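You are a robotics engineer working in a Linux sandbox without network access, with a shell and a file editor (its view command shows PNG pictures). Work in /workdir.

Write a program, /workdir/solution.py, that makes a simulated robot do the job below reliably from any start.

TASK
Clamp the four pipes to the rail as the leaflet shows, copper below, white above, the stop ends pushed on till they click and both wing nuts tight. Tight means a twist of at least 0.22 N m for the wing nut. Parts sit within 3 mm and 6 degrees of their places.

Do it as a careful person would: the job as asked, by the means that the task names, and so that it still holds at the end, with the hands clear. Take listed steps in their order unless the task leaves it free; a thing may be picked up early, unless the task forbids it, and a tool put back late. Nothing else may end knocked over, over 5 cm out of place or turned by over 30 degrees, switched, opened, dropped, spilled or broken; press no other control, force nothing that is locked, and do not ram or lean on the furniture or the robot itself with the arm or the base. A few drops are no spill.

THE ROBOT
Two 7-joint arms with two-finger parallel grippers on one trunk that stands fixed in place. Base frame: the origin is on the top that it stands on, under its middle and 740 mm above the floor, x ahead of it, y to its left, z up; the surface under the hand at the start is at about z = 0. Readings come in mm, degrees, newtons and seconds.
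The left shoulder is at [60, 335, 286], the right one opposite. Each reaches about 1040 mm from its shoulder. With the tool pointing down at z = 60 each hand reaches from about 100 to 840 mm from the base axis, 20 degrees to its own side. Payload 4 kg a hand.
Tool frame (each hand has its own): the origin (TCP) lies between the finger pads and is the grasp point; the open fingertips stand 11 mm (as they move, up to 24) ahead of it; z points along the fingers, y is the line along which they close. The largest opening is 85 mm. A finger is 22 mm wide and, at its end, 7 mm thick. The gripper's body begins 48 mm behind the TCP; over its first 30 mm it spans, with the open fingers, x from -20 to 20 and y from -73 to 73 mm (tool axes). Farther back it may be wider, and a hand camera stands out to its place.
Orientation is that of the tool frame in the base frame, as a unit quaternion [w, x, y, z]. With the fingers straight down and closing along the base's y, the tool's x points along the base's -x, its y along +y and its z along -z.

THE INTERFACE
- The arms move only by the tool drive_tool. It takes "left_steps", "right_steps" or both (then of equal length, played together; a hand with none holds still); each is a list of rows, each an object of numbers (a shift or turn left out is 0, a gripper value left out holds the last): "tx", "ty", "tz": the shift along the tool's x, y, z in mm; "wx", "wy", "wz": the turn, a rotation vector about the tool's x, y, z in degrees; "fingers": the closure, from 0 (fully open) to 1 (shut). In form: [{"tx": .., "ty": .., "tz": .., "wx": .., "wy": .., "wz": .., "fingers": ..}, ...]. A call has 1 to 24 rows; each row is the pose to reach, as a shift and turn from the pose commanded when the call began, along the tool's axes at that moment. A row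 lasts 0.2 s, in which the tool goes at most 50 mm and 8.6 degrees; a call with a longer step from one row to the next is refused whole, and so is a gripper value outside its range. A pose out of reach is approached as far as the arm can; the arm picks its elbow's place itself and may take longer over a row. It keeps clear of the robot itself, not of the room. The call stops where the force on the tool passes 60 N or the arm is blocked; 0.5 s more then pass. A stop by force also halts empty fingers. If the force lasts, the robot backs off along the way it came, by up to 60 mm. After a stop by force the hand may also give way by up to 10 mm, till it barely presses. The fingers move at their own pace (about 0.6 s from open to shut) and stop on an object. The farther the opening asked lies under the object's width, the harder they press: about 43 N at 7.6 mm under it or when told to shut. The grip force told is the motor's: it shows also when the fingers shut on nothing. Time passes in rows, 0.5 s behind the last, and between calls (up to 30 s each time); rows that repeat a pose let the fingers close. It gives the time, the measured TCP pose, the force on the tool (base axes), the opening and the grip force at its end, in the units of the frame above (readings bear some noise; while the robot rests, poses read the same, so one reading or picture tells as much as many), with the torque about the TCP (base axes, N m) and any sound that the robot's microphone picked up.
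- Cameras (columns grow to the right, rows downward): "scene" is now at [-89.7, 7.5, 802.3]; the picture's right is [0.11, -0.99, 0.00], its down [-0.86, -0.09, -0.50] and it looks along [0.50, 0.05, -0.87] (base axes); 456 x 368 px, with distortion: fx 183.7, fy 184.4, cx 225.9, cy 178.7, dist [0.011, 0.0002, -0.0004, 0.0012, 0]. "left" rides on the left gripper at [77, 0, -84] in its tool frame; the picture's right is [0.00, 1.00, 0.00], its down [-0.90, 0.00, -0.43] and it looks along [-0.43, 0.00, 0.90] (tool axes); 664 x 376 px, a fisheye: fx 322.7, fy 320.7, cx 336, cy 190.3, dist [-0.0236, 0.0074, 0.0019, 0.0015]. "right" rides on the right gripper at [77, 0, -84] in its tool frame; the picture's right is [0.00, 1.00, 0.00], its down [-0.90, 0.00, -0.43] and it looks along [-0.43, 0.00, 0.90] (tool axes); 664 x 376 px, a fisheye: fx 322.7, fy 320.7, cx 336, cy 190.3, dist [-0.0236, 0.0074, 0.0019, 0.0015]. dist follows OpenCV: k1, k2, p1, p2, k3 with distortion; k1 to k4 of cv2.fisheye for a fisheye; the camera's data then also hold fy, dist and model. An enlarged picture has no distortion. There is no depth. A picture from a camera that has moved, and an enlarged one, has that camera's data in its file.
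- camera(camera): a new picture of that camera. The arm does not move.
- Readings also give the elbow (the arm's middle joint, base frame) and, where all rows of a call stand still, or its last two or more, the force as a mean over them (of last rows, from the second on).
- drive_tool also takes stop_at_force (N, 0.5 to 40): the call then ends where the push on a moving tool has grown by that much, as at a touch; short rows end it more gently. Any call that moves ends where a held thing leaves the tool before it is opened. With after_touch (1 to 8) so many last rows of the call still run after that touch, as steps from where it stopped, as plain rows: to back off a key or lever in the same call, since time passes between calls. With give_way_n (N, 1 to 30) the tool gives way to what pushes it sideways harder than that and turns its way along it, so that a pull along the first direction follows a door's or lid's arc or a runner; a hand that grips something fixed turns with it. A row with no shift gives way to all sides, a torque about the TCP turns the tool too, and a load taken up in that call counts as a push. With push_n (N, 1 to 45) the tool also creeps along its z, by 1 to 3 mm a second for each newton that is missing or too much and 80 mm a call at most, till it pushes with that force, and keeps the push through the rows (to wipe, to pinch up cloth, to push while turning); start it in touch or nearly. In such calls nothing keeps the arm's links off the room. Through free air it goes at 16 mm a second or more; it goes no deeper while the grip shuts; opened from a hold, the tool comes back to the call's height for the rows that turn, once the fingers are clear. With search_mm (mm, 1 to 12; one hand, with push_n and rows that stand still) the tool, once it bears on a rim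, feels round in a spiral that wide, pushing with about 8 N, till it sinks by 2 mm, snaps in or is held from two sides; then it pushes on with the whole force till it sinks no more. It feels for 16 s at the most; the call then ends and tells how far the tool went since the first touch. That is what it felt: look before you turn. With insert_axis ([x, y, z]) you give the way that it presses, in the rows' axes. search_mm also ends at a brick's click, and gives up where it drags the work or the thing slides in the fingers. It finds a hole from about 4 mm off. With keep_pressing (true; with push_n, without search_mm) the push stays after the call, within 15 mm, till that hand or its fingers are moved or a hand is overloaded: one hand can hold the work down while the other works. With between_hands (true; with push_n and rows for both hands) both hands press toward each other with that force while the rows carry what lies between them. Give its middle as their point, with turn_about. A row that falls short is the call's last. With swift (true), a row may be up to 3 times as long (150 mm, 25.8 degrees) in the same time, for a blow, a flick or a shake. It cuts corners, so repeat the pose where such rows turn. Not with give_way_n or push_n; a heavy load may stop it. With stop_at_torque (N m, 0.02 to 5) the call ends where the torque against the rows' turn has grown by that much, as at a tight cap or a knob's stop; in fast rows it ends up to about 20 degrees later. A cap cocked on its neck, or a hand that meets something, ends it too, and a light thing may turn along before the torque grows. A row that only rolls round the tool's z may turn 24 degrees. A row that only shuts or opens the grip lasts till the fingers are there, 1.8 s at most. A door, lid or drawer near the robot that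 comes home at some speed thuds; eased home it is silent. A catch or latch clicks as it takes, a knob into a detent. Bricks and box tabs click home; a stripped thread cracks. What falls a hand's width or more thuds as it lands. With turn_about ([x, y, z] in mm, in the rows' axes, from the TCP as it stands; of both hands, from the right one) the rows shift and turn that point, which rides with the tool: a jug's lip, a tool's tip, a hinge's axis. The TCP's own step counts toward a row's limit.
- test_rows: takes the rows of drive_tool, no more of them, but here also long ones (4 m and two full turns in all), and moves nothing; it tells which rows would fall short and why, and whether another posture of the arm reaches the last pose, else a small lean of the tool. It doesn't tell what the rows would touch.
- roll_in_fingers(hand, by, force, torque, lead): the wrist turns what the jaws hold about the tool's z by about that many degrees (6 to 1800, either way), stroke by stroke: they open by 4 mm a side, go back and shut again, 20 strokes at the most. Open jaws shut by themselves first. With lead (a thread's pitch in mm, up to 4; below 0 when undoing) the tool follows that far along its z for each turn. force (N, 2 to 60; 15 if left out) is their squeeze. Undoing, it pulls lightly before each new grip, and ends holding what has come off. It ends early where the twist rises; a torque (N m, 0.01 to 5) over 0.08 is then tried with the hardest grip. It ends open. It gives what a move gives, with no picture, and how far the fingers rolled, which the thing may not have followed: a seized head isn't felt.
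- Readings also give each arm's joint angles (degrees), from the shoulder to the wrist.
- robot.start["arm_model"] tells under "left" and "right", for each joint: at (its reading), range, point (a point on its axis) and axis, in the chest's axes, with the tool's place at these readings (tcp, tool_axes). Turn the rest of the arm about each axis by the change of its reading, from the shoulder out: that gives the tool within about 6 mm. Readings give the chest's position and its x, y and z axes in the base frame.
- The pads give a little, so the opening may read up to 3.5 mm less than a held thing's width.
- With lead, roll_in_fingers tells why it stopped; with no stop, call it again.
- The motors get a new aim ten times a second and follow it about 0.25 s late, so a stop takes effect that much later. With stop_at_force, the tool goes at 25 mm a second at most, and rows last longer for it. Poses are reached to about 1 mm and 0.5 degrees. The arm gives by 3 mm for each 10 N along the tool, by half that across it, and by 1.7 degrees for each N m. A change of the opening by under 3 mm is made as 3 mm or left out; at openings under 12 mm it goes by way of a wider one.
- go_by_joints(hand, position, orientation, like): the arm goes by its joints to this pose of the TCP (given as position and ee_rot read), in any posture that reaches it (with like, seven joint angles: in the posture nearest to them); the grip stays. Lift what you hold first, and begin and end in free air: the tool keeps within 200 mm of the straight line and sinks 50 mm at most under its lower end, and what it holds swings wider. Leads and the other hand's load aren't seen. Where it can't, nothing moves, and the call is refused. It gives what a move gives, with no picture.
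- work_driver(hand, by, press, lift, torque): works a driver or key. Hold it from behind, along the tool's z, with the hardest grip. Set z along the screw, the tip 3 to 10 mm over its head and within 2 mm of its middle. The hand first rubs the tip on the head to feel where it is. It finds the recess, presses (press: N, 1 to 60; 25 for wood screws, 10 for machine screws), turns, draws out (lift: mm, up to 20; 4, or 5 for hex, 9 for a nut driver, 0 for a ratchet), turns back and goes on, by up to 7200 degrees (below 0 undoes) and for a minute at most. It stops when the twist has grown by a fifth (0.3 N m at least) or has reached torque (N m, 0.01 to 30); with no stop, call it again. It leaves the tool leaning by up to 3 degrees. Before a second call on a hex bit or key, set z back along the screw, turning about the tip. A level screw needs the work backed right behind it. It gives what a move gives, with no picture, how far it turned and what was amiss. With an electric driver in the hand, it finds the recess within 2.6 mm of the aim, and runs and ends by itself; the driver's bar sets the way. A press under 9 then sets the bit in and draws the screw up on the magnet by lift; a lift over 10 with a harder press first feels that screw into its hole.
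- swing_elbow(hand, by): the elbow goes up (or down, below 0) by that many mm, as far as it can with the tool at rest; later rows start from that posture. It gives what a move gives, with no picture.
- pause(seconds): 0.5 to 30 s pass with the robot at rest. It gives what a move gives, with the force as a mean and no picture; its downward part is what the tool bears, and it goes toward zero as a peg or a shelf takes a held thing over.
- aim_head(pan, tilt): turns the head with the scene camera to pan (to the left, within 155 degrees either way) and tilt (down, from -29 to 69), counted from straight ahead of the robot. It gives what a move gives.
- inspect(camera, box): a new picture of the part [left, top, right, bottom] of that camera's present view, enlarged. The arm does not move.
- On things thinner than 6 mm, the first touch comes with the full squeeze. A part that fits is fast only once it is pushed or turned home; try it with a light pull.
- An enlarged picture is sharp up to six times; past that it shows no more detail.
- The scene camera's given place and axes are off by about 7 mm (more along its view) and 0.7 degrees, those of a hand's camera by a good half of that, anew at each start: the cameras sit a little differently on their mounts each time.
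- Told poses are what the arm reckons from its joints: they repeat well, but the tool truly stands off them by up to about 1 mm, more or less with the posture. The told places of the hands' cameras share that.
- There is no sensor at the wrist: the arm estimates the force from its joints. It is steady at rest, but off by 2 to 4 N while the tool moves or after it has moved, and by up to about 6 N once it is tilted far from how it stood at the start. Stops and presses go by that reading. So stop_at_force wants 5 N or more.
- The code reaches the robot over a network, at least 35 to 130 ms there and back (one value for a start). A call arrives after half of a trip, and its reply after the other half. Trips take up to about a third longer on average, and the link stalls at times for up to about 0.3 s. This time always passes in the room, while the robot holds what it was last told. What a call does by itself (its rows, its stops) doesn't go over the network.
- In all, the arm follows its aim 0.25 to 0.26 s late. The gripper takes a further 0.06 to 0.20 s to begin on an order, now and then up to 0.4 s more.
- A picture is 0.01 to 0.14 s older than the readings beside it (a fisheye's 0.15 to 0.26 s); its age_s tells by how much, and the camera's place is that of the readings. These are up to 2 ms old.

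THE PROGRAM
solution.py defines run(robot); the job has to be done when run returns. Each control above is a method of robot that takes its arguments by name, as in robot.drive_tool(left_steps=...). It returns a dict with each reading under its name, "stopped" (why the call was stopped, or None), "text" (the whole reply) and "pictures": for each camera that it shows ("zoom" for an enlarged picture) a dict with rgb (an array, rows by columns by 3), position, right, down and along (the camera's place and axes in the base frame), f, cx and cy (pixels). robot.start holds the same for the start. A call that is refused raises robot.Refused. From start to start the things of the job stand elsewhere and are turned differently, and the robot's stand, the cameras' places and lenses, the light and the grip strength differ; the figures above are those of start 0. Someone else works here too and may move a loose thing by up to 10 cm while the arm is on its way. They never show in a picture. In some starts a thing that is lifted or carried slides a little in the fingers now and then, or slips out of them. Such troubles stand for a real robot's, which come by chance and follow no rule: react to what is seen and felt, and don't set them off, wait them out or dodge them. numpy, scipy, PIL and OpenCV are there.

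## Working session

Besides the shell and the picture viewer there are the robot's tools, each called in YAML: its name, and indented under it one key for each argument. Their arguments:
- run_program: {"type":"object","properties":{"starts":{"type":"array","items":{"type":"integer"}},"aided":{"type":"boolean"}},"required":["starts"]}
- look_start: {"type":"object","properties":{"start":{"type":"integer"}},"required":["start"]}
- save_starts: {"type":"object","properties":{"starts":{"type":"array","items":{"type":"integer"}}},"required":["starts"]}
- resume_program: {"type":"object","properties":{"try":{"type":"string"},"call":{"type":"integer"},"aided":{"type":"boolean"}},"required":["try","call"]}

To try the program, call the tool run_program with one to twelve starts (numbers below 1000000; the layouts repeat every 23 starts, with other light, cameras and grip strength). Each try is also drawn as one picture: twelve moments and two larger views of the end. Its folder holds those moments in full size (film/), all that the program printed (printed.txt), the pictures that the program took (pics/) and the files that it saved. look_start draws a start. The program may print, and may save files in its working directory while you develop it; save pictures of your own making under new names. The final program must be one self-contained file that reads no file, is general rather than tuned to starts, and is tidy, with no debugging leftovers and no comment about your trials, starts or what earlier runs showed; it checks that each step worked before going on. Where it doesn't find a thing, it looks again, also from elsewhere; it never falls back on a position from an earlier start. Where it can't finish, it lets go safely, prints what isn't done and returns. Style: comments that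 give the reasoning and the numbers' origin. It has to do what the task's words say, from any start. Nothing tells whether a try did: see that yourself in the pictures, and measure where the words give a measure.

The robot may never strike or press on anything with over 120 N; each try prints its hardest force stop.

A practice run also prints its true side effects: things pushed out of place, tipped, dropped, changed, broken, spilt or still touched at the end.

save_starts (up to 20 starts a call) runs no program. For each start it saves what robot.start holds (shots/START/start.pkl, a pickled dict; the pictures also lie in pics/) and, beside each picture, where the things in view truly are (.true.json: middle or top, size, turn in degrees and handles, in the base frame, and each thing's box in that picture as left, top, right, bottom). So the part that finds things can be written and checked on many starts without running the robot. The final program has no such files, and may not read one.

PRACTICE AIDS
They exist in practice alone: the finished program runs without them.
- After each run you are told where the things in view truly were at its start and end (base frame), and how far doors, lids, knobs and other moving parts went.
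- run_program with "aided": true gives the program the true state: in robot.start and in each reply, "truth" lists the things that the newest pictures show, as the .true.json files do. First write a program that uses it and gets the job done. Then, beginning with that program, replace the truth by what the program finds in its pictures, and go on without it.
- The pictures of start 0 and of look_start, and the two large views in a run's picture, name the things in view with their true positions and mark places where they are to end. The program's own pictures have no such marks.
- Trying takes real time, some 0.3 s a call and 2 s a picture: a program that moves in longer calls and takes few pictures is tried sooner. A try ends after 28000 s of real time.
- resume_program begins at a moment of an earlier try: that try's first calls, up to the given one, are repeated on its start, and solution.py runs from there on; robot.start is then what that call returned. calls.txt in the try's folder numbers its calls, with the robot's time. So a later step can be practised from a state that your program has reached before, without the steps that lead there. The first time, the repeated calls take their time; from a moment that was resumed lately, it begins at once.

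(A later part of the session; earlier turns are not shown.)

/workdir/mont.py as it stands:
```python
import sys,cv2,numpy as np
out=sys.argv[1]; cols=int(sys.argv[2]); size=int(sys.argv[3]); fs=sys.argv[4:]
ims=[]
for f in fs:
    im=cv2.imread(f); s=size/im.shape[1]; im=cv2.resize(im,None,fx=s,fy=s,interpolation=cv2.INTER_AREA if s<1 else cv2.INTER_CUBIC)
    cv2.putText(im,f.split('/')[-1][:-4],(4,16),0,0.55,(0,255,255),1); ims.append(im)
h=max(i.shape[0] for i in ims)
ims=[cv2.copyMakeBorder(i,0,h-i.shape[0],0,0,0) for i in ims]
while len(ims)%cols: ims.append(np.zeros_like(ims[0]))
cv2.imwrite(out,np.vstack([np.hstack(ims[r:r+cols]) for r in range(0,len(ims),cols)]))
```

```bash
cd /workdir; cat src/i_steps.py
```

```text
    # ---- taking and leaving parts

    def candidates(self, kind):
        """The loose parts of a kind, after a search if none is known."""
        if not any(part.kind is kind and part.trust > SURE for part in self.table.loose):
            self.search([FIRST_LOOKS] + MORE_LOOKS, [kind])
        return [part for part in self.table.loose if part.kind is kind]

    def look_about(self, arm, point):
        """Bring the list of loose parts up to date round a point."""
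        bearing = arm.bearing(point)
        lookouts = [arm.lookout(point * (1, 1, 0), bearing + roll, pitch, 330)
                    for roll in range(60, 301, 60) for pitch in (-20, 0, 20)]
        with contextlib.suppress(OutOfReach):
            self.go_to_any(arm, lookouts)
        self.table.note(self.view(arm.look(), arm.fingers))

    def examine(self, arm, part):
        """Measure a part from close by. If it isn't as expected, see what is there instead."""
        fit = best_fit(arm.look_at(part.body, 15), part.kind, [part.pose] + part.guesses, [arm.fingers] + ROBOT_BODIES, 8)
        log("examine", part.kind.name, fit.support, twist(inverse(part.pose) @ fit.pose), fit=fit)
        if fit.support > 0.6:
            part.pose, part.trust, part.guesses = fit.pose, 1.0, []
            return True
        self.table.loose.remove(part)
        self.look_about(arm, part.pose[:3, 3])
        return False

    def approach(self, plan):
        """Go to where the part is seen well: over the grasp, or for a pipe higher up and crosswise."""
        arm, place = plan.arm, plan.part.pose
        try:
            if plan.part.kind.model is PIPE_MODEL:
                self.go_to_any(arm, [arm.lookout(place[:3, 3], heading(place[:3, 0]) + turn, pitch, 250)
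                                     for turn in (-90, 90) for pitch in (-15, 10)])
            else:
                self.travel(arm, raised(plan.grasp, HOVER), then=[plan.grasp])
        except OutOfReach:
            self.planner.barred.append((arm, plan.grasp))
            return False
        return True

    def fetch(self, kind, goal, fitters):
        """Take a part in a grasp that suits its place, after tipping or moving it if need be."""
        for _ in range(12):
            plan = self.planner.choose(self.candidates(kind), goal, fitters)
            if plan is None:
                self.table.loose = [part for part in self.table.loose if part.kind is not kind]
                self.planner.barred = []
                raise Setback(f"no {kind.name} is in sight and within reach")
            if not (self.approach(plan) and self.examine(plan.arm, plan.part)):
                continue
            arm, part = plan.arm, plan.part
            plan = self.planner.choose(self.candidates(kind), goal, fitters)
            if plan and plan.arm is arm and plan.part is part and self.pick(plan):
                if plan.placement is not None:
                    return plan
                self.set_down(arm, plan.last_pitch, goal, fitters)
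        raise Setback(f"no {kind.name} could be got ready")

    def pick(self, plan):
        arm, part = plan.arm, plan.part
        log("pick", arm.side, part.kind.name, plan.cost, plan.grasp[:3, 3], np.array(yaw_and_pitch(plan.grasp)), plan.opening, plan.placement is not None)
        try:
            self.travel(arm, raised(plan.grasp, HOVER), then=[plan.grasp], opening=plan.opening)
        except OutOfReach:
            self.planner.barred.append((arm, plan.grasp))
            return False
        arm.move([raised(plan.grasp, 55)])
        if part.kind is COVER:
            # It is only 4 mm thick, so the fingertips first find what it lies on. They reach
            # 1.3 mm further as they close.
            short = arm.feel(raised(plan.grasp, -1.8), beyond=3, force=5)
            arm.move([raised(arm.aim, arm.pose[2, 3] - arm.aim[2, 3] + 1.6)])
        else:
            short = arm.feel(plan.grasp, force=8)
        log("  short", short, arm.read("wrist_force"))
        self.table.loose.remove(part)
        if short > 2.5:
            raise Setback(f"the {arm.side} hand met something on its way to the {part.kind.name}")
        arm.close_on(plan.width)
        arm.load = Part(part.kind, plan.hold)
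        arm.load.pitch = yaw_and_pitch(plan.grasp)[1]
        arm.move([raised(arm.aim, HOVER)])
        return True

    def check_load(self, arm):
        """Measure how the part sits in the hand. It can only slide and turn in the plane of the pads."""
        load = arm.load
        picture = arm.look_at(Body(load.kind.model, arm.pose @ load.pose), 15)
        tool = picture.told @ inverse(arm.mount)
        body, about = Body(load.kind.model, tool @ load.pose), tool @ shift(z=12)
        along = FIXED if body.model is PIPE_MODEL else 6    # a pipe's ends are out of sight
        fit = Fit(picture, *body, about, [along / 2, 0.7, 3, FIXED, 5, FIXED], [arm.fingers],
                  grid(span(along, along / 4) if along > 1 else [0], [0], span(6, 1.5), [0], span(12, 3), [0]))
        log("in hand", load.kind.name, fit.support, fit.change, arm.opening, fit=fit)
        if fit.support < 0.4:
            raise Setback(f"the {load.kind.name} has shifted in the {arm.side} hand")
        load.pose = inverse(tool) @ fit.placed(fit.change * (1, 0, 1, 0, 1, 0))

    def set_down(self, arm, pitch, goal=None, fitters=()):
        """Put the load on a free spot of the table."""
        for _ in range(4):
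            plan = self.planner.parking(arm, pitch, goal, fitters)
            if plan is None:
                break
            log("set down", plan.cost, plan.part.pose[:3, 3], np.array(yaw_and_pitch(plan.grasp)))
            try:
                self.travel(arm, raised(plan.grasp, HOVER), then=[plan.grasp])
            except OutOfReach:
                self.planner.barred.append((arm, plan.grasp))
                continue
            try:
                self.check_load(arm)
                doubt = 6
            except Setback:
                doubt = 40
            target = plan.part.pose @ inverse(arm.load.pose)
            arm.move([raised(target, 50)])
            short = arm.feel(target, beyond=5, force=5)
            log("  short", short, arm.read("wrist_force"))
            if short < doubt:
                self.table.loose.append(plan.part)
                arm.leave(plan.opening)
                return
            arm.move([raised(target, HOVER)])
            self.table.note(self.view(arm.look(), arm.fingers))
            self.planner.barred.append((arm, plan.grasp))
        raise Setback("there is no room to set a part down")

    # ---- fitting parts

    def bring(self, plan, place):
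        """Carry the load to over its place, and return the tool's pose that puts it there."""
        arm = plan.arm
        target = place @ inverse(arm.load.pose)
        try:
            self.travel(arm, raised(target, HOVER), then=[target])
        except OutOfReach:
            self.planner.barred.append((arm, target))
            raise
        self.check_load(arm)
        return place @ inverse(arm.load.pose)

    def place_of(self, plan):
        """Where the load is to be, as the arm reckons it. A pipe or stop end keeps its roll."""
        return plan.arm.rail @ plan.placement

    def seat(self, arm, target, tolerance):
        """Lower the load till it bears, which has to be at the right height, and leave it."""
        short = arm.feel(target, beyond=4)
        log("  seat", short, arm.read("wrist_force"))
        if abs(short) > tolerance:
            raise Setback(f"the {arm.load.kind.name} came to rest {short:.0f} mm off its height")
        arm.leave(room(target, arm.width, self.table.assembly(arm.rail), (12, 8))[1])

    def thread(self, plan):
        """Put a clamp or a cover over its stud. If it lands on the stud's tip, try round about."""
        arm, place = plan.arm, self.place_of(plan)
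        self.bring(plan, place)
        height = arm.rail[2, 3] + STUD_TOP - apply(place, arm.load.kind.model.points)[:, 2].min()
        for nudge in NUDGES:
            target = shift(*nudge) @ place @ inverse(arm.load.pose)
            arm.move([raised(target, height + 6)])
            short = arm.feel(raised(target, height - 6), slow=10)
            log("  entry", nudge, short, arm.read("wrist_force"))
            if short < 2:
                return self.seat(arm, target, 3)
            arm.move([raised(arm.aim, 8)])
            self.check_load(arm)
        raise Setback(f"the {arm.load.kind.name} doesn't go over the stud")

    def lay(self, plan):
        """Lay a pipe in its grooves. If it is tilted a little, they right it as it is let go."""
        target = self.bring(plan, self.place_of(plan))
        plan.arm.move([raised(target, 25)])
        self.seat(plan.arm, target, 6)

    def regrip(self, arm, grasp, kind, alone=True):
        """Grip a part that is on the rail."""
        width = kind.widths[1]
        self.travel(arm, raised(grasp, HOVER), then=[grasp], alone=alone, opening=width + 10)
        arm.move([raised(grasp, 40)])
        if arm.feel(grasp, force=8) > 2.5:
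            raise Setback(f"the {arm.side} hand met something on its way to the {kind.name}")
        arm.close_on(width)

    def hold(self, pipe, alone):
        """Grip a pipe in the clamps. 30 mm off its middle and leaning by 8 degrees, the hand is
        clear of both the nearer stud and the hand at the stop end."""
        grasp = self.holder.rail @ pipe.pose @ tool_pose((-30, 0, 0), 0, 8) @ shift(z=pipe.kind.dip - 1.5 - tip(22))
        self.regrip(self.holder, grasp, pipe.kind, alone)

    def release(self, pipe, grasp):
        """Slide a held pipe along its grooves to its place, and let go."""
        self.holder.move([shift(*-pipe.pose[0, 3] * self.holder.rail[:3, 0]) @ grasp] * 2)
        pipe.pose[0, 3] = 0
        self.holder.leave(32)

    def pipe_for(self, goal):
        return next(part for part in self.table.fitted if part.kind.model is PIPE_MODEL
                    and np.allclose(part.pose[1:3, 3], goal[1:3, 3]))

    def push_on(self, plan):
        """Bring a stop end's mouth over its pipe, which the other hand holds, and push it home."""
        arm, pipe = plan.arm, self.pipe_for(plan.placement)
        # Its mouth begins 5 mm before the pipe's end, and it goes on by 22 mm.
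        place = arm.rail @ shift(pipe.pose[0, 3] + 27) @ plan.placement
        self.bring(plan, place)
        self.hold(pipe, alone=False)
        for nudge in NUDGES:
            self.check_load(arm)
            start = shift(*arm.rail[:3, 1:3] @ nudge) @ place @ inverse(arm.load.pose)
            if gap(arm.aim, start)[0] > 40:
                arm.move([raised(start, 40)])
                if arm.feel(start, force=8) > 2:
                    raise Setback("something is in the stop end's way")
            arm.move([start])
            short = arm.feel(shift(*-11 * arm.rail[:3, 0]) @ start, slow=11)
            log("  mouth", nudge, short, arm.read("wrist_force"))
            if short < 3:
                return self.push_home(pipe)
            arm.move([start])
        raise Setback("the stop end doesn't go over the pipe")

    def push_home(self, pipe):
        """Push till the click. Each arm gives by about 5 mm for 10 N; the holder makes up for that,
        so the pipe stays put. Push fits take up to 45 N, and the force reads up to 4 N off."""
        arm, holder, way = self.pusher, self.holder, -self.pusher.rail[:3, 0]
        home, grasp, arm.load = holder.pose, holder.aim, None
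        for _ in range(30):
            reply = self.drive_both({arm: shift(*way * 2.5) @ arm.aim,
                                     holder: shift(*way * (way @ (home - holder.pose)[:3, 3])) @ holder.aim})
            push, clicked = -way @ arm.read("wrist_force"), "snap" in str(reply.get("heard"))
            log("  push", way @ (arm.pose - holder.pose)[:3, 3], push, way @ holder.read("wrist_force"), way @ (holder.pose - home)[:3, 3], reply.get("heard"), reply["stopped"])
            if clicked or push > 52 or reply["stopped"] or arm.opening < 20:
                break
        self.drive_both({hand: shift(*way * (way @ (hand.pose - hand.aim)[:3, 3])) @ hand.aim for hand in self.arms})
        arm.leave(38)
        self.release(pipe, grasp)
        if not clicked:
            raise Setback("the stop end didn't click")

    def drive_both(self, goals):
        reply = self.arms[0].call("drive_tool", **{f"{arm.side}_steps": [arm.row(goal)] * 2 for arm, goal in goals.items()})
        for arm, goal in goals.items():
            arm.aim = arm.pose if reply["stopped"] else goal
            arm.mind_load()
        return reply

    def turn(self, arm, axis, angle, sink=0.0, step=22.0, **options):
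        """Turn the hand clockwise about an upright axis, sinking meanwhile. Returns the angle turned."""
        start, count = arm.aim, int(np.ceil(abs(angle) / step))
        about = shift(*axis)
        path = [shift(z=-sink * share) @ about @ spin(Z, -angle * share) @ inverse(about) @ start
                for share in np.arange(1, count + 1) / count]
        roll, size = arm.roll, int(min(170 / step, 22))
        for first in range(0, count, size):
            chunk = path[first:first + size]
            reply = arm.call("drive_tool", **{f"{arm.side}_steps": [arm.row(goal) for goal in chunk + chunk[-1:]]}, **options)
            arm.aim = chunk[-1]
            if reply["stopped"]:
                share = (roll - arm.roll) / angle
                arm.aim = shift(z=-sink * share) @ about @ spin(Z, -angle * share) @ inverse(about) @ start
                break
        arm.mind_load()
        return roll - arm.roll

    def screw_on(self, plan):
        """Start a wing nut on its stud, and turn it down in strokes of half a turn till it is tight."""
        arm, place = plan.arm, self.place_of(plan)
        seated = self.bring(plan, place)
        arm.move([raised(seated, 25)])
        height = arm.rail[2, 3] + STUD_TOP - apply(place, NUT.model.points)[:, 2].min()
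        for nudge in NUDGES[:7]:
            axis = place[:2, 3] + nudge
            arm.move([shift(*(axis - (arm.aim @ arm.load.pose)[:2, 3]), seated[2, 3] + height + 5 - arm.aim[2, 3]) @ arm.aim])
            self.turn(arm, axis, arm.roll - 330)
            short = arm.feel(raised(arm.aim, seated[2, 3] + height - arm.aim[2, 3]), slow=5, beyond=3, force=5)
            arm.move([raised(arm.aim, arm.pose[2, 3] - arm.aim[2, 3] - 1.2)])
            log("  touch", nudge, short, arm.pose[2, 3], arm.read("wrist_force"))
            self.turn(arm, axis, 300, LEAD * 300 / 360)
            # A nut that has taken the thread holds the hand back from rising.
            down, before = arm.aim, arm.pose[2, 3]
            arm.drive([raised(down, 3.5)])
            log("  pull", before, arm.pose[2, 3], arm.read("wrist_force"), arm.read("moment"))
            if arm.read("wrist_force")[2] < -4:
                break
        else:
            raise Setback("the wing nut doesn't take the thread")
        arm.load = None
        arm.drive([raised(down, before - down[2, 3])])
        self.tighten(arm, axis, seated[2, 3])

    def tighten(self, arm, axis, lowest):
        for stroke in range(24):
            # Open to 56 mm, the fingers pass the wings, which span 42.
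            arm.grip(56)
            self.turn(arm, axis, -180)
            arm.grip(SHUT)
            sink = min(LEAD / 2, max(arm.aim[2, 3] - lowest, 0))
            near = arm.aim[2, 3] - lowest < 2 * LEAD
            turned = self.turn(arm, axis, 180, sink, 9 if near else 22, stop_at_torque=0.4 if near else 0.6)
            log("  stroke", turned, arm.pose[2, 3] - lowest, arm.opening, arm.read("wrist_force"), arm.read("moment"))
            while turned < 177:
                if arm.read("moment")[2] > TIGHT:
                    arm.leave(56)
                    return
                turned += self.turn(arm, axis, min(4, 180 - turned))
                log("    ", turned, arm.read("moment"))
        arm.leave(56)
        raise Setback("the wing nut doesn't get tight")

    # ---- checking and mending

    def review(self, kind, goal):
        """How a part sits on the rail, measured in one picture with the rail itself; None if it isn't there.
        From above, heights are hard to see; they are felt when a part is put on."""
        arm = min(self.arms, key=lambda arm: gap(arm.aim, self.table.rail)[0])
        self.go_to_any(arm, [arm.lookout(apply(arm.rail, (0, 0, 40)), heading(arm.rail[:3, 0]) + turn, pitch, 290)
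                             for turn in (-90, 90) for pitch in (0, -15)])
        picture = arm.look_at(Body(RAIL.model, arm.rail), 45)
        others = self.table.assembly(arm.rail)[1:] + [arm.fingers]
        rail = Fit(picture, RAIL.model, arm.rail, arm.rail, [1.5, 1.5, 0.5, FIXED, FIXED, 0.3],
                   others + [Body(kind.model, arm.rail @ goal)]).pose

        def measure(kind, goal, screens):
            place = rail @ goal
            if kind is NUT:     # it may stand at any height and turn of its thread
                slack, trials = [0.7, 0.7, 4, FIXED, FIXED, 90], grid([0], [0], (0, 4, 8), [0], [0], span(90, 5))
            elif kind.is_round:
                slack, trials = [15, 1, FIXED, FIXED, FIXED, 0.3], grid(span(30, 1), [0], [0], [0], [0], [0])
            else:
                slack, trials = [1, 1, 0.3, 1, 1, 3], grid([0], [0], [0], [0], [0], span(12, 2))
            fit = Fit(picture, kind.model, place, pose(place[:3, 3], rail[:3, :3]), slack, screens + [arm.fingers], trials)
            log("review", kind.name, fit.support, fit.change, fit=fit)
            return inverse(rail) @ fit.pose if fit.support > 0.6 else None

        seen = measure(kind, goal, self.table.assembly(rail))
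        if kind is STOP_END:
            pipe = self.pipe_for(goal)
            found = measure(pipe.kind, pipe.pose, self.table.assembly(rail, pipe)
                            + ([] if seen is None else [Body(kind.model, rail @ seen)]))
            pipe.pose[0, 3] = pipe.pose[0, 3] if found is None else found[0, 3]
        return seen

    def let_go(self):
        """After a setback, free the hands and lift them; a load is set down on the table."""
        for arm in sorted(self.arms, key=lambda arm: arm.load is not None):
            with contextlib.suppress(Setback):
                if not arm.load:
                    arm.grip(min(max(arm.opening, arm.width) + 10, WIDE_OPEN))
                arm.move([raised(arm.aim, np.clip(HOVER + 90 - arm.aim[2, 3], 0, HOVER + 20))])
                if arm.load:
                    self.set_down(arm, arm.load.pitch)

    def mend(self, kind, goal, seen):
        """Bring a part that is on the rail, but not as it should be, into its place."""
        if kind is NUT:
            arm = min(self.arms, key=lambda arm: gap(arm.aim, self.table.rail)[0])
            grasps = [level(arm.rail @ seen) @ relative for _, relative, suits in plain_grasps(NUT) if suits]
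            self.regrip(arm, min(grasps, key=arm.chain.cost), NUT)
            self.tighten(arm, (arm.rail @ goal)[:2, 3], (arm.rail @ goal @ grasps[0] @ inverse(arm.rail @ seen))[2, 3])
        elif kind is STOP_END:
            grasp = self.pusher.rail @ shift(seen[0, 3] - goal[0, 3]) @ goal @ next(plain_grasps(kind))[1]
            self.travel(self.pusher, raised(grasp, HOVER), then=[grasp], opening=38)
            self.hold(self.pipe_for(goal), alone=False)
            self.regrip(self.pusher, grasp, kind, alone=False)
            self.push_home(self.pipe_for(goal))

    def fit(self, kind, goal):
        """Carry out one step, and go on trying till it is seen to be done."""
        seen = None
        for _ in range(6):
            try:
                if seen is None:
                    plan = self.fetch(kind, goal, [self.pusher] if kind is STOP_END else self.arms)
                    {STOP_END: self.push_on, NUT: self.screw_on, COPPER: self.lay, WHITE: self.lay}.get(kind, self.thread)(plan)
                else:
                    self.mend(kind, goal, seen)
                fast = True
            except Setback as setback:
                print(f"Setback: {setback}.")
                log("SETBACK", setback)
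                mishap = min(self.arms, key=lambda arm: arm.aim[2, 3])
                spot, fast = mishap.aim[:3, 3], kind not in (STOP_END, NUT)
                self.let_go()
                self.look_about(mishap, spot)
            seen = self.review(kind, goal)
            if seen is None:
                self.search([FIRST_LOOKS] + MORE_LOOKS, [kind])
            elif fast:
                self.table.fitted.append(Part(kind, goal.copy()))
                if kind.model is PIPE_MODEL:
                    self.table.fitted[-1].pose[0, 3] = seen[0, 3]
                if kind.is_round:
                    pipe = self.pipe_for(goal)
                    if abs(pipe.pose[0, 3]) > (1.5 if kind is STOP_END else 5):
                        self.hold(pipe, alone=True)
                        self.release(pipe, self.holder.aim)
                return
        raise Setback(f"the {kind.name} couldn't be fitted")

    @property
    def pusher(self):
        """The arm toward which the rail's arrow points."""
        return max(self.arms, key=lambda arm: arm.chain.shoulder @ self.table.rail[:3, 0])

    @property
    def holder(self):
        return self.other(self.pusher)


LEAD, TIGHT = 1.25, 0.5
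NUDGES = [np.zeros(2)] + [radius * np.array([np.cos(angle), np.sin(angle)])
                          for radius, count in ((1.3, 6), (2.6, 12)) for angle in np.arange(count) * 2 * np.pi / count]


def on_studs(kind, height, turn=FLAT):
    return [(kind, shift(x, 0, height) @ spin(Z, 90) @ turn) for x in (-STUD_X, STUD_X)]


def in_grooves(kind, height, x=0.0):
    return [(kind, shift(x, y, height)) for y in (-PIPE_Y, PIPE_Y)]


STEPS = (on_studs(GREEN, 32) + in_grooves(COPPER, 42) + in_grooves(STOP_END, 42, 132) + on_studs(BLACK, 64)
         + in_grooves(WHITE, 86) + in_grooves(STOP_END, 86, 132) + on_studs(GREEN, 96, OVER) + on_studs(COVER, 108)
         + on_studs(NUT, 121))
```

```bash
cd /workdir; cat x_log.py dev.py; ls runs | tail -30; ls runs/030_start0 | head -30
```

```text
import pickle, time, traceback
np.set_printoptions(precision=2,suppress=True,linewidth=200)
JOB=[None]; NCALL=[0]; T0=time.time()
def log(*a,fit=None):
    j=JOB[0]
    print(f"[{NCALL[0]} {j.arms[0].readings['time_s']:.0f}s]",*[round(float(x),2) if isinstance(x,(float,np.floating)) else x for x in a],flush=True)
    if fit is not None:
        im=fit.picture.rgb[:,:,::-1].copy(); w=getattr(fit,'weights',np.zeros(len(fit.points)))
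        if len(w)!=len(fit.points): w=np.zeros(len(fit.points))
        for p,q in zip(fit.pixels(fit.change) if len(w) else [],w): cv2.circle(im,(int(p[0]*16),int(p[1]*16)),16,(255,255,0) if q>.5 else (0,0,255),-1,cv2.LINE_AA,4)
        keepfit(fit); cv2.imwrite(f"fit_{NCALL[0]:04d}.jpg",im)
_oi=Fit.__init__
def _ni(self,*a): self.args=a; _oi(self,*a)
Fit.__init__=_ni
def mname(m):
    for k in [RAIL,*NEEDED]:
        if k.model is m: return k.name
    for o in range(90):
        if finger_model(o) is m: return o
def keepfit(f):
    p,m,g,ab,sl,*r=f.args
    pickle.dump(dict(png=cv2.imencode('.png',p.rgb)[1],pic={k:v for k,v in vars(p).items() if k not in ('rgb','blurs')},model=mname(m),rest=(g,ab,sl),
       screens=[(mname(b[0]),b[1]) for b in (r[0] if r else []) if mname(b[0]) is not None],trials=r[1] if len(r)>1 else None),open(f'fit_{NCALL[0]:04d}.pkl','wb'))
class Counted:
    def __init__(s,r): s.r=r; s.start=r.start; s.Refused=r.Refused
    def __getattr__(s,n):
        def f(**k):
            NCALL[0]+=1
            out=getattr(s.r,n)(**k)
            if n!='test_rows' and (out.get('heard') or out.get('stopped') and 'stop_at' not in str(k.keys())): print('   !!',NCALL[0],n,out.get('heard'),out.get('stopped'))
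            if n=='test_rows' and 'every row' not in out['text']: print('   ??',NCALL[0],out['text'][:170])
            return out
        return f
KINDS={k.name:k for k in NEEDED}
def save(job,i):
    T=job.table; pk=lambda ps:[(p.kind.name,p.pose,p.trust,p.guesses) for p in ps]
    pickle.dump(dict(i=i,call=NCALL[0],bare=np.packbits(T.bare),top=np.packbits(T.top),rail=T.rail,leaflet=[(b.model.solids[0].low,b.model.solids[0].high,b.pose) for b in T.leaflet],
      stands=[(b.model is RACK,b.pose) for b in T.stands],loose=pk(T.loose),fitted=pk(T.fitted),arms=[(a.correction,a.rail,a.mount,a.aim,None,{k:v for k,v in a.lens.items() if k!='rgb'}) for a in job.arms]),open(f'state_{i:02d}.pkl','wb'))
    print('SAVED',i,'call',NCALL[0],'cpu',round(time.process_time()),'wall',round(time.time()-T0))
def restore(robot,d):
    st=robot.start; st.setdefault('pictures',{})
    for side,a in zip(('left','right'),d['arms']): st['pictures'][side]=dict(a[5],rgb=np.zeros((376,664,3),np.uint8))
    job=Job(robot); T=job.table; sh=T.bare.shape; up=lambda ps:[Part(KINDS[n],p,t,g) for n,p,t,g in ps]
    T.bare=np.unpackbits(d['bare'])[:T.bare.size].reshape(sh)>0; T.top=np.unpackbits(d['top'])[:T.bare.size].reshape(sh); T.rail=d['rail']
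    T.leaflet=[Body(Model([block(l[0],h[0],l[1],h[1],l[2],h[2])]),p) for l,h,p in d['leaflet']]; T.stands=[Body(RACK if r else BATTEN,p) for r,p in d['stands']]
    T.loose,T.fitted=up(d['loose']),up(d['fitted'])
    for a,x in zip(job.arms,d['arms']): a.correction,a.rail,a.mount,a.aim=x[:4]
    NCALL[0]=d['call']
    return job
STATE=None
def run(robot):
    if "debug" in globals(): return debug(robot)
    robot=Counted(robot); first=0
    if STATE:
        import base64,zlib; d=pickle.loads(zlib.decompress(base64.b64decode(STATE))); JOB[0]=job=restore(robot,d); first=d['i']
    else:
        JOB[0]=job=Job(robot); job.survey()
        for a in job.arms: log('cal',twist(a.correction),twist(a.rail))
        for p in job.table.loose: log(' ',p.kind.name,p.pose[:3,3].round(),p.trust)
    for i,(kind,goal) in list(enumerate(STEPS))[first:]:
        save(job,i)
        try: job.fit(kind,goal)
        except Setback as e: traceback.print_exc(); print('SETBACK',e); return
    for a in job.arms: job.park(a)
    log('DONE')
import glob, json, pickle, sys, os
SRC=sorted(glob.glob('/workdir/src/*.py'))
open('/workdir/joined.py','w').write(''.join(open(f).read() for f in SRC)); exec(compile(open('/workdir/joined.py').read(),'/workdir/joined.py','exec'))
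def log(*a,**k): pass
np.set_printoptions(precision=2,suppress=True,linewidth=150)
def loadpic(path):
    if path.endswith('.pkl'): return pickle.load(open(path,'rb'))
    d=json.load(open(path[:-4]+'.json')); d['rgb']=cv2.imread(path)[:,:,::-1].copy(); return d
def draw(fit,im=None,k=1):
    if im is None: im=cv2.resize(fit.picture.rgb[:,:,::-1],None,fx=k,fy=k,interpolation=cv2.INTER_CUBIC)
    w=getattr(fit,'weights',np.zeros(len(fit.points)))
    if len(w)!=len(fit.points): w=np.zeros(len(fit.points))
    for p,a in zip(fit.pixels(fit.change),w):
        q=((p+.5)*k-.5)*16
        cv2.circle(im,(int(q[0]),int(q[1])),16,(255,255,0) if a>.5 else (0,0,255),-1,cv2.LINE_AA,4)
    return im
def sheet(ims,cols,path,size=None):
    if size: ims=[cv2.resize(i,None,fx=size/i.shape[1],fy=size/i.shape[1],interpolation=cv2.INTER_AREA) for i in ims]
    h=max(i.shape[0] for i in ims); w=max(i.shape[1] for i in ims)
    ims=[cv2.copyMakeBorder(i,0,h-i.shape[0],0,w-i.shape[1],0) for i in ims]
    while len(ims)%cols: ims.append(np.zeros_like(ims[0]))
    cv2.imwrite(path,np.vstack([np.hstack(ims[r:r+cols]) for r in range(0,len(ims),cols)]))

def loadfit(path):
    d=pickle.load(open(path,'rb')); p=Picture.__new__(Picture); vars(p).update(d['pic'],rgb=cv2.imdecode(d['png'],1),blurs={})
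    M=lambda n: finger_model(n) if isinstance(n,int) else {k.name:k for k in [RAIL,*NEEDED]}[n].model
    return [p,M(d['model']),*d['rest'],[Body(M(n),q) for n,q in d['screens']],d['trials']]
012_start0
013_start0
014_start0
015_start0
016_start3
016_start5
017_start3
018_start3
018_start5
019_start0
019_start1
019_start2
019_start3
019_start4
019_start5
020_start1
021_start2
022_start0
023_start0
023_start1
023_start2
023_start4
023_start5
024_start0
025_start0
026_start0
027_start0
028_start0
029_start0
030_start0
calls.txt
film
film.png
fit_0329.jpg
fit_0329.pkl
fit_0338.jpg
fit_0338.pkl
fit_0345.jpg
fit_0345.pkl
fit_0348.jpg
fit_0348.pkl
fit_0358.jpg
fit_0358.pkl
fit_0368.jpg
fit_0368.pkl
fit_0377.jpg
fit_0377.pkl
fit_0385.jpg
fit_0385.pkl
fit_0428.jpg
fit_0428.pkl
fit_0465.jpg
fit_0465.pkl
fit_0471.jpg
fit_0471.pkl
fit_0481.jpg
fit_0481.pkl
fit_0488.jpg
fit_0488.pkl
fit_0497.jpg
```

```bash
cd /workdir; grep -n "" runs/030_start0/printed.txt | sed -n 1,150p | cut -c1-190
```

```text
1:SAVED 9 call 326 cpu 1 wall 350
2:[329 538s] examine white pipe 0.78 [ 0.25  0.62  0.   -0.    0.   -0.16]
3:[329 538s] pick right white pipe 1.4 [ 765.1  -278.75   38.19] [-108.98    0.  ] 42 True
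4:[333 547s]   short -0.29 [ 0.4  1.2 -0.2]
5:[338 554s] in hand white pipe 1.0 [-0.   -0.19 -0.66  0.    0.16  0.  ] 22
6:[340 558s]   seat 0.58 [0.9 1.  0.5]
7:[345 564s] review white pipe 0.8 [-0.22 -0.6   0.    0.    0.   -0.17]
8:SAVED 10 call 345 cpu 3 wall 388
9:[348 570s] examine stop end 0.98 [-0.   -3.19  4.15 90.28  0.    0.  ]
10:[348 570s] pick right stop end 6.81 [ 384.81 -208.08   26.  ] [-242.64   45.  ] 50 False
11:[352 578s]   short -0.2 [ 1.4  0.6 -0.7]
12:[354 581s] set down 5.62 [300.  105.   14.8] [-240.  -45.]
13:[358 588s] in hand stop end 0.97 [-1.4  -0.32  1.44 -0.   -1.21  0.  ] 29
14:[360 593s]   short 0.68 [0.9 0.6 1. ]
15:[368 606s] examine stop end 0.88 [ 0.07  2.86  0.   -0.   -0.   -0.11]
16:[368 606s] pick left stop end 3.11 [302.44 106.49  27.72] [-239.89    0.  ] 50 True
17:[372 613s]   short 0.38 [1.2 1.3 2.5]
18:[377 617s] in hand stop end 0.82 [-0.68  0.25  1.07  0.    0.17 -0.  ] 29
19:[378 619s]   elbow 47.69 [ 109.   -16.1  133.3   79.3   11.6   89.4 -108.9] [ 0.03  0.61 -0.02 -0.04 -0.02  0.09]
20:[385 634s] in hand stop end 0.83 [-0.02  0.25  0.03 -0.   -0.03 -0.  ] 29
21:[389 643s]   mouth [0. 0.] 0.58 [0.4 1.9 1.2]
22:[390 644s]   push -179.32 3.25 2.76 0.78 None None
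23:[391 645s]   push -178.62 6.15 4.67 1.41 None None
24:[392 646s]   push -177.91 8.41 7.36 1.84 None None
25:[393 646s]   push -176.78 11.38 10.04 1.77 None None
26:[394 648s]   push -171.47 9.33 9.97 -0.42 None None
27:[395 649s]   push -170.76 11.66 10.33 -0.21 None None
28:[396 650s]   push -170.91 13.57 12.02 1.27 None None
29:[397 650s]   push -170.48 15.27 14.92 2.4 None None
30:[398 652s]   push -169.99 18.45 17.47 2.47 None None
31:[399 652s]   push -169.77 22.2 20.79 2.47 None None
32:[400 653s]   push -169.42 25.8 24.54 2.33 None None
33:[401 654s]   push -169.21 29.55 27.44 2.4 None None
34:[402 655s]   push -168.71 30.47 30.26 2.12 None None
35:[403 656s]   push -168.57 30.33 32.03 1.55 None None
36:[404 657s]   push -168.43 30.55 33.44 1.27 None None
37:[405 658s]   push -168.15 29.98 33.3 0.35 None None
38:[406 659s]   push -167.72 30.41 33.09 -0.5 None None
39:[407 660s]   push -167.51 30.62 32.45 -0.57 None None
40:   !! 408 drive_tool None stopped in row 2 (left hand): the arm was blocked; the commanded pose is now the measured one
41:[408 662s]   push -167.37 1.91 1.7 -0.28 None stopped in row 2 (left hand): the arm was blocked; the commanded pose is now the measured one
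42:Setback: the stop end didn't click.
43:[414 671s] SETBACK the stop end didn't click
44:[419 677s]   elbow 49.38 [ 42.2  28.9  23.9  88.9 -20.   68.8 -58.1] [ 0.08 -0.17 -0.27 -0.02 -0.02  0.06]
45:[422 683s]   elbow 125.62 [ 36.7  23.5 -13.8  97.3   6.1  65.1  -7. ] [ 0.24  0.31  0.25 -0.07 -0.19 -0.03]
46:[428 689s] review stop end 0.78 [ 4.61 -0.79 -0.   -0.   -0.   -0.49]
47:[428 689s] review white pipe 0.81 [-1.06 -0.01 -0.   -0.   -0.   -0.33]
48:[441 709s]   push -170.55 2.33 4.03 1.48 None None
49:[442 710s]   push -170.48 6.0 6.44 2.19 None None
50:[443 711s]   push -170.48 9.75 9.33 2.26 None None
51:[444 712s]   push -169.78 14.21 13.51 2.33 None None
52:[445 713s]   push -169.63 18.52 16.05 2.47 None None
53:[446 714s]   push -169.78 21.84 20.15 2.83 None None
54:[447 715s]   push -169.21 26.51 23.97 2.69 None None
55:[448 716s]   push -169.0 28.7 28.35 2.55 None None
56:[449 717s]   push -168.64 30.54 30.47 2.48 None None
57:[450 718s]   push -168.15 29.97 32.46 1.06 None None
58:[451 719s]   push -167.87 30.05 33.66 0.78 None None
59:[452 720s]   push -167.79 30.83 33.59 -0.14 None None
60:[453 721s]   push -167.65 30.97 33.37 -0.14 None None
61:   !! 454 drive_tool snap None
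62:[454 722s]   push -162.35 31.04 32.38 -0.78 snap None
63:[465 736s] review stop end 0.82 [ 1.1  -0.53 -0.    0.    0.   -0.32]
64:[465 736s] review white pipe 0.64 [ 0.51 -0.63  0.   -0.    0.    0.06]
65:SAVED 11 call 465 cpu 14 wall 696
66:[471 749s] examine stop end 0.97 [-0.    3.33 -1.27 76.99 -0.   -0.  ]
67:[471 749s] pick left stop end 7.03 [ 316.33 -119.06   26.  ] [16.8 45. ] 50 False
68:[475 758s]   short -0.4 [1.3 1.9 3.9]
69:[477 761s] set down 3.87 [ 300. -210.   15.] [-180.  -45.]
70:[481 768s] in hand stop end 0.99 [-0.45  0.14  0.68 -0.    2.12  0.  ] 30
71:[483 773s]   short -1.01 [1.  2.6 3.2]
72:[488 778s] examine stop end 0.9 [ 0.91 -1.83 -0.   -0.    0.    0.12]
73:[488 778s] pick left stop end 2.98 [ 299.09 -208.17   27.93] [-179.88    0.  ] 50 True
74:[492 784s]   short 0.67 [1.2 1.1 1.9]
75:[497 789s] in hand stop end 0.85 [-0.55  0.22  0.96 -0.    1.02 -0.  ] 29
76:[503 798s] in hand stop end 0.85 [ 0.01  0.22 -0.01 -0.   -0.01 -0.  ] 29
77:[507 806s]   mouth [0. 0.] 0.33 [-1.3  3.7  0.2]
78:[508 807s]   push -179.18 5.93 2.4 0.5 None None
79:[509 808s]   push -178.97 6.5 3.6 1.2 None None
80:[510 809s]   push -176.56 7.99 5.94 1.06 None None
81:[511 810s]   push -172.89 8.48 6.65 -0.07 None None
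82:[512 811s]   push -172.11 10.82 7.35 0.28 None None
83:[513 812s]   push -171.68 13.0 9.19 1.41 None None
84:[514 813s]   push -171.26 15.13 11.1 1.7 None None
85:[515 814s]   push -169.85 17.6 14.71 1.7 None None
86:[516 814s]   push -169.63 22.13 17.46 2.26 None None
87:[517 816s]   push -169.49 25.74 20.64 2.4 None None
88:   !! 518 drive_tool snap None
89:[518 816s]   push -164.82 22.2 22.84 1.56 snap None
90:[530 834s] review stop end 0.86 [ 1.13 -0.19 -0.   -0.    0.    0.28]
91:[530 834s] review white pipe 0.74 [ 0.27  0.17 -0.   -0.   -0.   -0.13]
92:SAVED 12 call 530 cpu 21 wall 853
93:[533 838s] examine green clamp half 1.0 [ 0.93 -0.57 -0.   -0.   -0.    0.16]
94:[533 838s] pick right green clamp half 2.53 [107.87  99.82  30.93] [-149.01    0.  ] 50 True
95:[537 845s]   short 0.17 [0.7 0.4 0.5]
96:[542 851s] in hand green clamp half 0.99 [-0.29 -0.26  0.36  0.    0.13 -0.  ] 30
97:[544 855s]   entry [0. 0.] 0.15 [ 1.3  1.5 -0.5]
98:[545 858s]   seat 0.04 [ 0.8  0.2 -0.4]
99:[550 862s] review green clamp half 0.92 [-0.6   0.65 -0.19 -0.39  0.54 -0.08]
100:SAVED 13 call 550 cpu 25 wall 889
101:[553 866s] examine green clamp half 1.0 [ 0.04  0.11  0.   -0.    0.   -0.12]
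102:[553 866s] pick right green clamp half 5.47 [144.25  38.53  32.96] [-109.93   15.  ] 50 True
103:[557 874s]   short -0.26 [ 1.4  1.9 -1.5]
104:[562 879s] in hand green clamp half 0.87 [-1.04 -0.56  0.44  0.   -0.16  0.  ] 30
105:[564 883s]   entry [0. 0.] -0.31 [ 0.9  1.6 -1.4]
106:[565 886s]   seat -0.11 [0.7 2.2 1.5]
107:[570 889s] review green clamp half 0.87 [ 0.46 -0.35 -0.13 -0.51  0.66 -0.82]
108:SAVED 14 call 570 cpu 29 wall 927
109:[573 893s] examine cover 0.91 [ 1.1   1.06 -0.   -0.    0.    0.48]
110:[573 893s] pick right cover 1.84 [319.23 221.71  38.43] [-158.41    0.  ] 40 True
111:[578 901s]   short -0.13 [ 2.6  1.5 -0.9]
112:[583 907s] in hand cover 0.99 [ 0.15 -0.21 -0.28  0.   -0.2   0.  ] 30
113:[585 911s]   entry [0. 0.] -0.42 [ 2.2  0.8 -1.7]
114:[586 913s]   seat -0.04 [2.1 0.2 0.3]
115:[591 917s] review cover 0.59 [-0.3   0.13  0.21 -0.16  3.09 -0.11]
116:[621 974s]   elbow 26.75 [ 11.5  24.9 -18.6  87.1  -6.5  62.2  64.5] [ 0.01  0.24  0.04 -0.16  0.08 -0.12]
117:[633 991s]   elbow 62.05 [136.9   8.7 140.7 122.5  -4.7  74.4   6.4] [-0.02 -0.2   0.02 -0.19 -0.1  -0.05]
118:[637 997s]   elbow 43.15 [101.1  13.3  56.4 107.1 -13.1  56.    5.2] [ 0.16 -0.03  0.07  0.01  0.06 -0.12]
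119:[663 1050s]   elbow 59.42 [ 19.9 -19.3 -17.9 129.1 -27.   72.5 -77.6] [ 0.19  0.05 -0.13  0.01 -0.03  0.09]
120:[667 1057s]   elbow 231.01 [  51.8  -38.6  -45.9  130.9  -28.9   59.6 -174.7] [ 0.01  0.24 -0.28 -0.03  0.03  0.12]
121:[670 1064s]   elbow 83.68 [106.6 -17.1 129.2  79.2  12.9  89.7  89.9] [ 0.51  0.12 -0.14 -0.11  0.09 -0.05]
122:[674 1073s] examine cover 0.86 [-2.49 -1.34 -0.    0.    0.    0.06]
123:[674 1073s] pick right cover 1.83 [292.79 284.18  38.43] [21.58  0.  ] 40 True
124:[679 1081s]   short -0.13 [ 2.7  0.2 -0.9]
125:[685 1090s] in hand cover 0.98 [-0.23 -0.26 -0.32  0.   -0.09 -0.  ] 30
126:[687 1094s]   entry [0. 0.] -0.59 [ 1.9  0.9 -1.6]
127:[689 1097s]   seat 4.02 [ 1.5  1.  -1.4]
128:Setback: the cover came to rest 4 mm off its height.
129:[689 1097s] SETBACK the cover came to rest 4 mm off its height
130:[692 1100s] set down 1.79 [230.  70.   2.] [-150.     -0.09]
131:[693 1103s]   elbow 94.25 [ 40.   26.8  22.6  94.  -11.3  61.4  30.7] [ 0.62 -0.16  0.36 -0.09  0.03 -0.05]
132:[696 1106s] in hand cover 0.98 [ 0.08 -0.24 -0.15  0.    0.03 -0.  ] 30
133:[698 1111s]   short 0.04 [ 1.7  0.6 -0.3]
134:[706 1119s] review cover 0.52 [-0.53 -0.37  0.13  0.47  2.41 -0.11]
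135:[745 1196s]   elbow 28.39 [109.8 -16.2 134.   79.1  11.6  89.5  20.7] [ 0.32 -0.53 -0.26  0.    0.    0.01]
136:[752 1204s]   elbow 31.43 [ 98.8  12.8  53.4 107.  -12.   55.9   4.1] [ 0.25  0.54 -0.12 -0.    0.06 -0.02]
137:[786 1279s]   elbow 84.66 [106.5 -17.2 128.6  79.1  13.5  89.9  89.3] [ 0.07  0.21 -0.04  0.04 -0.06 -0.05]
138:[789 1283s] examine cover 0.91 [ 0.91  0.82 -0.    0.    0.   -0.12]
139:[789 1283s] pick right cover 0.85 [229.62  68.84  24.43] [-150.12    0.  ] 40 True
140:[790 1286s]   elbow 77.17 [ 82.1  29.5  21.9 104.3 -14.3  48.9 -23.2] [-0.38 -0.26  0.5   0.08 -0.05 -0.08]
141:[795 1295s]   short 0.08 [ 1.5  0.6 -1. ]
142:[800 1300s] in hand cover 0.96 [ 0.15 -0.25 -0.42  0.   -0.04 -0.  ] 30
143:[802 1304s]   entry [0. 0.] 0.12 [ 2.1  0.7 -1.4]
144:[804 1308s]   seat 3.91 [ 1.3  1.  -0.1]
145:Setback: the cover came to rest 4 mm off its height.
146:[804 1308s] SETBACK the cover came to rest 4 mm off its height
147:[807 1310s] set down 1.79 [230.  70.   2.] [-150.     -0.04]
148:[810 1314s] in hand cover 0.99 [ 0.07 -0.22 -0.14  0.    0.14 -0.  ] 30
149:[812 1319s]   short -0.06 [1.9 0.7 0.1]
150:[820 1326s] review cover 0.61 [-0.35 -0.62  0.2   0.52  3.17  0.15]
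```

```bash
cd /workdir; grep -h -E "push |mouth|SAVED" runs/029_start0/printed.txt | cut -c1-120; grep -n "" runs/030_start0/printed.txt | sed -n 151,215p | cut -c1-190 | grep -v elbow
```

```text
SAVED 4 call 133 cpu 0 wall 0
[175 320s]   mouth [0. 0.] -0.15 [0.9 0.7 1. ]
[176 321s]   push 7.57 2.12 1.77 0.35 None None
[177 322s]   push 8.42 4.17 2.69 0.71 None None
[178 323s]   push 9.55 6.71 5.09 1.2 None None
[179 324s]   push 12.31 5.79 6.29 1.2 None None
[180 325s]   push 15.21 7.63 7.85 0.57 None None
[181 326s]   push 15.91 10.11 8.27 0.49 None None
[182 327s]   push 16.34 12.02 9.9 1.56 None None
[183 328s]   push 16.98 14.99 12.3 1.63 None None
[184 329s]   push 18.39 16.12 15.34 1.7 None None
[185 330s]   push 21.93 14.42 16.9 1.63 snap None
SAVED 5 call 196 cpu 6 wall 104
[238 413s]   mouth [0. 0.] 0.12 [-0.3  2.8  0.3]
[239 414s]   push 6.31 4.31 3.33 1.06 None None
[240 415s]   push 6.88 5.65 5.59 1.49 None None
[241 416s]   push 7.44 7.21 8.84 1.49 None None
[242 417s]   push 8.86 7.99 9.55 1.56 None None
[243 418s]   push 12.04 8.06 10.18 0.99 None None
[244 419s]   push 14.51 11.03 11.74 0.14 None None
[245 420s]   push 14.66 15.2 13.15 0.28 None None
[246 420s]   push 14.51 17.32 14.36 1.2 None None
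[247 422s]   push 15.57 19.3 16.48 1.41 None None
[248 422s]   push 15.86 22.27 19.23 1.91 None None
[249 423s]   push 16.28 26.51 23.69 2.33 None None
[250 424s]   push 16.42 29.69 26.8 2.48 None None
[251 425s]   push 18.54 28.7 29.56 2.47 None None
[252 426s]   push 22.08 27.78 32.45 1.98 snap None
SAVED 6 call 266 cpu 11 wall 240
SAVED 7 call 286 cpu 12 wall 274
SAVED 8 call 306 cpu 14 wall 308
SAVED 9 call 326 cpu 16 wall 349
151:SAVED 15 call 820 cpu 132 wall 1492
152:[823 1329s] examine cover 0.94 [ 0.55  0.95 -0.   -0.   -0.   -0.08]
153:[823 1329s] pick right cover 0.85 [229.99  68.91  24.43] [-150.08    0.  ] 40 True
154:[828 1338s]   short -0.23 [ 1.3  0.1 -1.7]
155:[833 1342s] in hand cover 0.99 [-0.56 -0.23  0.27 -0.   -0.12  0.  ] 30
156:[835 1346s]   entry [0. 0.] -0.49 [ 1.1  1.1 -1.7]
157:[836 1348s]   seat 0.02 [ 1.6  1.8 -0.7]
158:[841 1352s] review cover 0.73 [ 0.32  0.52  0.03 -1.01 -1.34 -0.46]
159:SAVED 16 call 841 cpu 134 wall 1533
161:[847 1363s] examine wing nut 0.69 [-0.95 -0.   -0.6   0.    0.28 -0.  ]
162:[847 1363s] pick left wing nut 6.28 [466.9  185.03  24.89] [-142.26   45.  ] 62 False
164:[852 1371s]   short -0.09 [0.  1.3 1.9]
165:[854 1374s] set down 3.47 [475. 140.  11.] [-90. -45.]
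166:[857 1380s] in hand wing nut 0.76 [-4.1   0.11  4.32 -0.    4.87 -0.  ] 42
167:[859 1385s]   short -4.13 [4.2 2.2 3.2]
169:[865 1394s] examine wing nut 0.71 [-0.69  2.34 -0.   -0.    0.    0.85]
170:[865 1394s] pick left wing nut 2.34 [475.69 137.66  27.18] [-179.15    0.  ] 38 True
171:[869 1400s]   short -0.28 [1.1 1.3 1.1]
172:[874 1406s] in hand wing nut 0.74 [-2.41  0.15  3.13  0.   -0.64 -0.  ] 18
173:[879 1413s]   touch [0. 0.] -3.16 144.1 [ 1.8 -0.7  0.7]
174:[882 1420s]   pull 143.4 143.4 [ 4.1 -2.5 -2.8] [-0.33  0.08  0.19]
175:Setback: the left arm didn't arrive: out of reach.
176:[883 1421s] SETBACK the left arm didn't arrive: out of reach
177:   !! 886 drive_tool None stopped in row 3 (left hand): the held thing left the tool; the commanded pose is now the measured one
179:[893 1432s] review wing nut 0.26 [ -0.27   0.18  -0.58  -0.     0.   -74.34]
182:Setback: no wing nut is in sight and within reach.
183:[964 1555s] SETBACK no wing nut is in sight and within reach
185:[978 1585s] review wing nut 0.49 [ -0.55   0.91   5.91  -0.    -0.   -60.45]
189:Setback: no wing nut is in sight and within reach.
190:[1052 1719s] SETBACK no wing nut is in sight and within reach
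191:[1063 1736s] review wing nut 0.5 [ -0.5    0.73   5.74  -0.    -0.   -60.92]
194:Setback: no wing nut is in sight and within reach.
195:[1135 1863s] SETBACK no wing nut is in sight and within reach
196:[1146 1880s] review wing nut 0.49 [ -0.63   1.16   5.69  -0.    -0.   -60.84]
199:Setback: no wing nut is in sight and within reach.
200:[1220 2012s] SETBACK no wing nut is in sight and within reach
202:[1234 2042s] review wing nut 0.52 [ -0.75   0.89   5.31  -0.    -0.   -60.94]
210:[1317 2196s] examine wing nut 0.25 [ 3.88 -5.24 -0.    0.    0.    8.42]
211:Setback: no wing nut is in sight and within reach.
212:[1320 2199s] SETBACK no wing nut is in sight and within reach
213:[1330 2211s] review wing nut 0.41 [ -0.87   0.05   4.84   0.    -0.   -53.89]
215:Traceback (most recent call last):
```

```bash
cd /workdir; sed -n 400,410p runs/030_start0/calls.txt | cut -c1-400; python mont.py /tmp/m.png 3 520 runs/030_start0/fit_0591.jpg runs/030_start0/fit_0706.jpg runs/030_start0/fit_0847.jpg runs/030_start0/fit_0857.jpg runs/030_start0/fit_0865.jpg runs/030_start0/fit_0874.jpg runs/030_start0/fit_0978.jpg runs/030_start0/fit_1063.jpg runs/030_start0/fit_0530.jpg
```

```text
400 653.4 s drive_tool
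401 654.3 s drive_tool
402 655.3 s drive_tool
403 656.3 s drive_tool
404 657.2 s drive_tool
405 658.2 s drive_tool
406 659.2 s drive_tool
407 660.1 s drive_tool
408 661.6 s drive_tool
409 662.5 s drive_tool
410 663.5 s drive_tool
```

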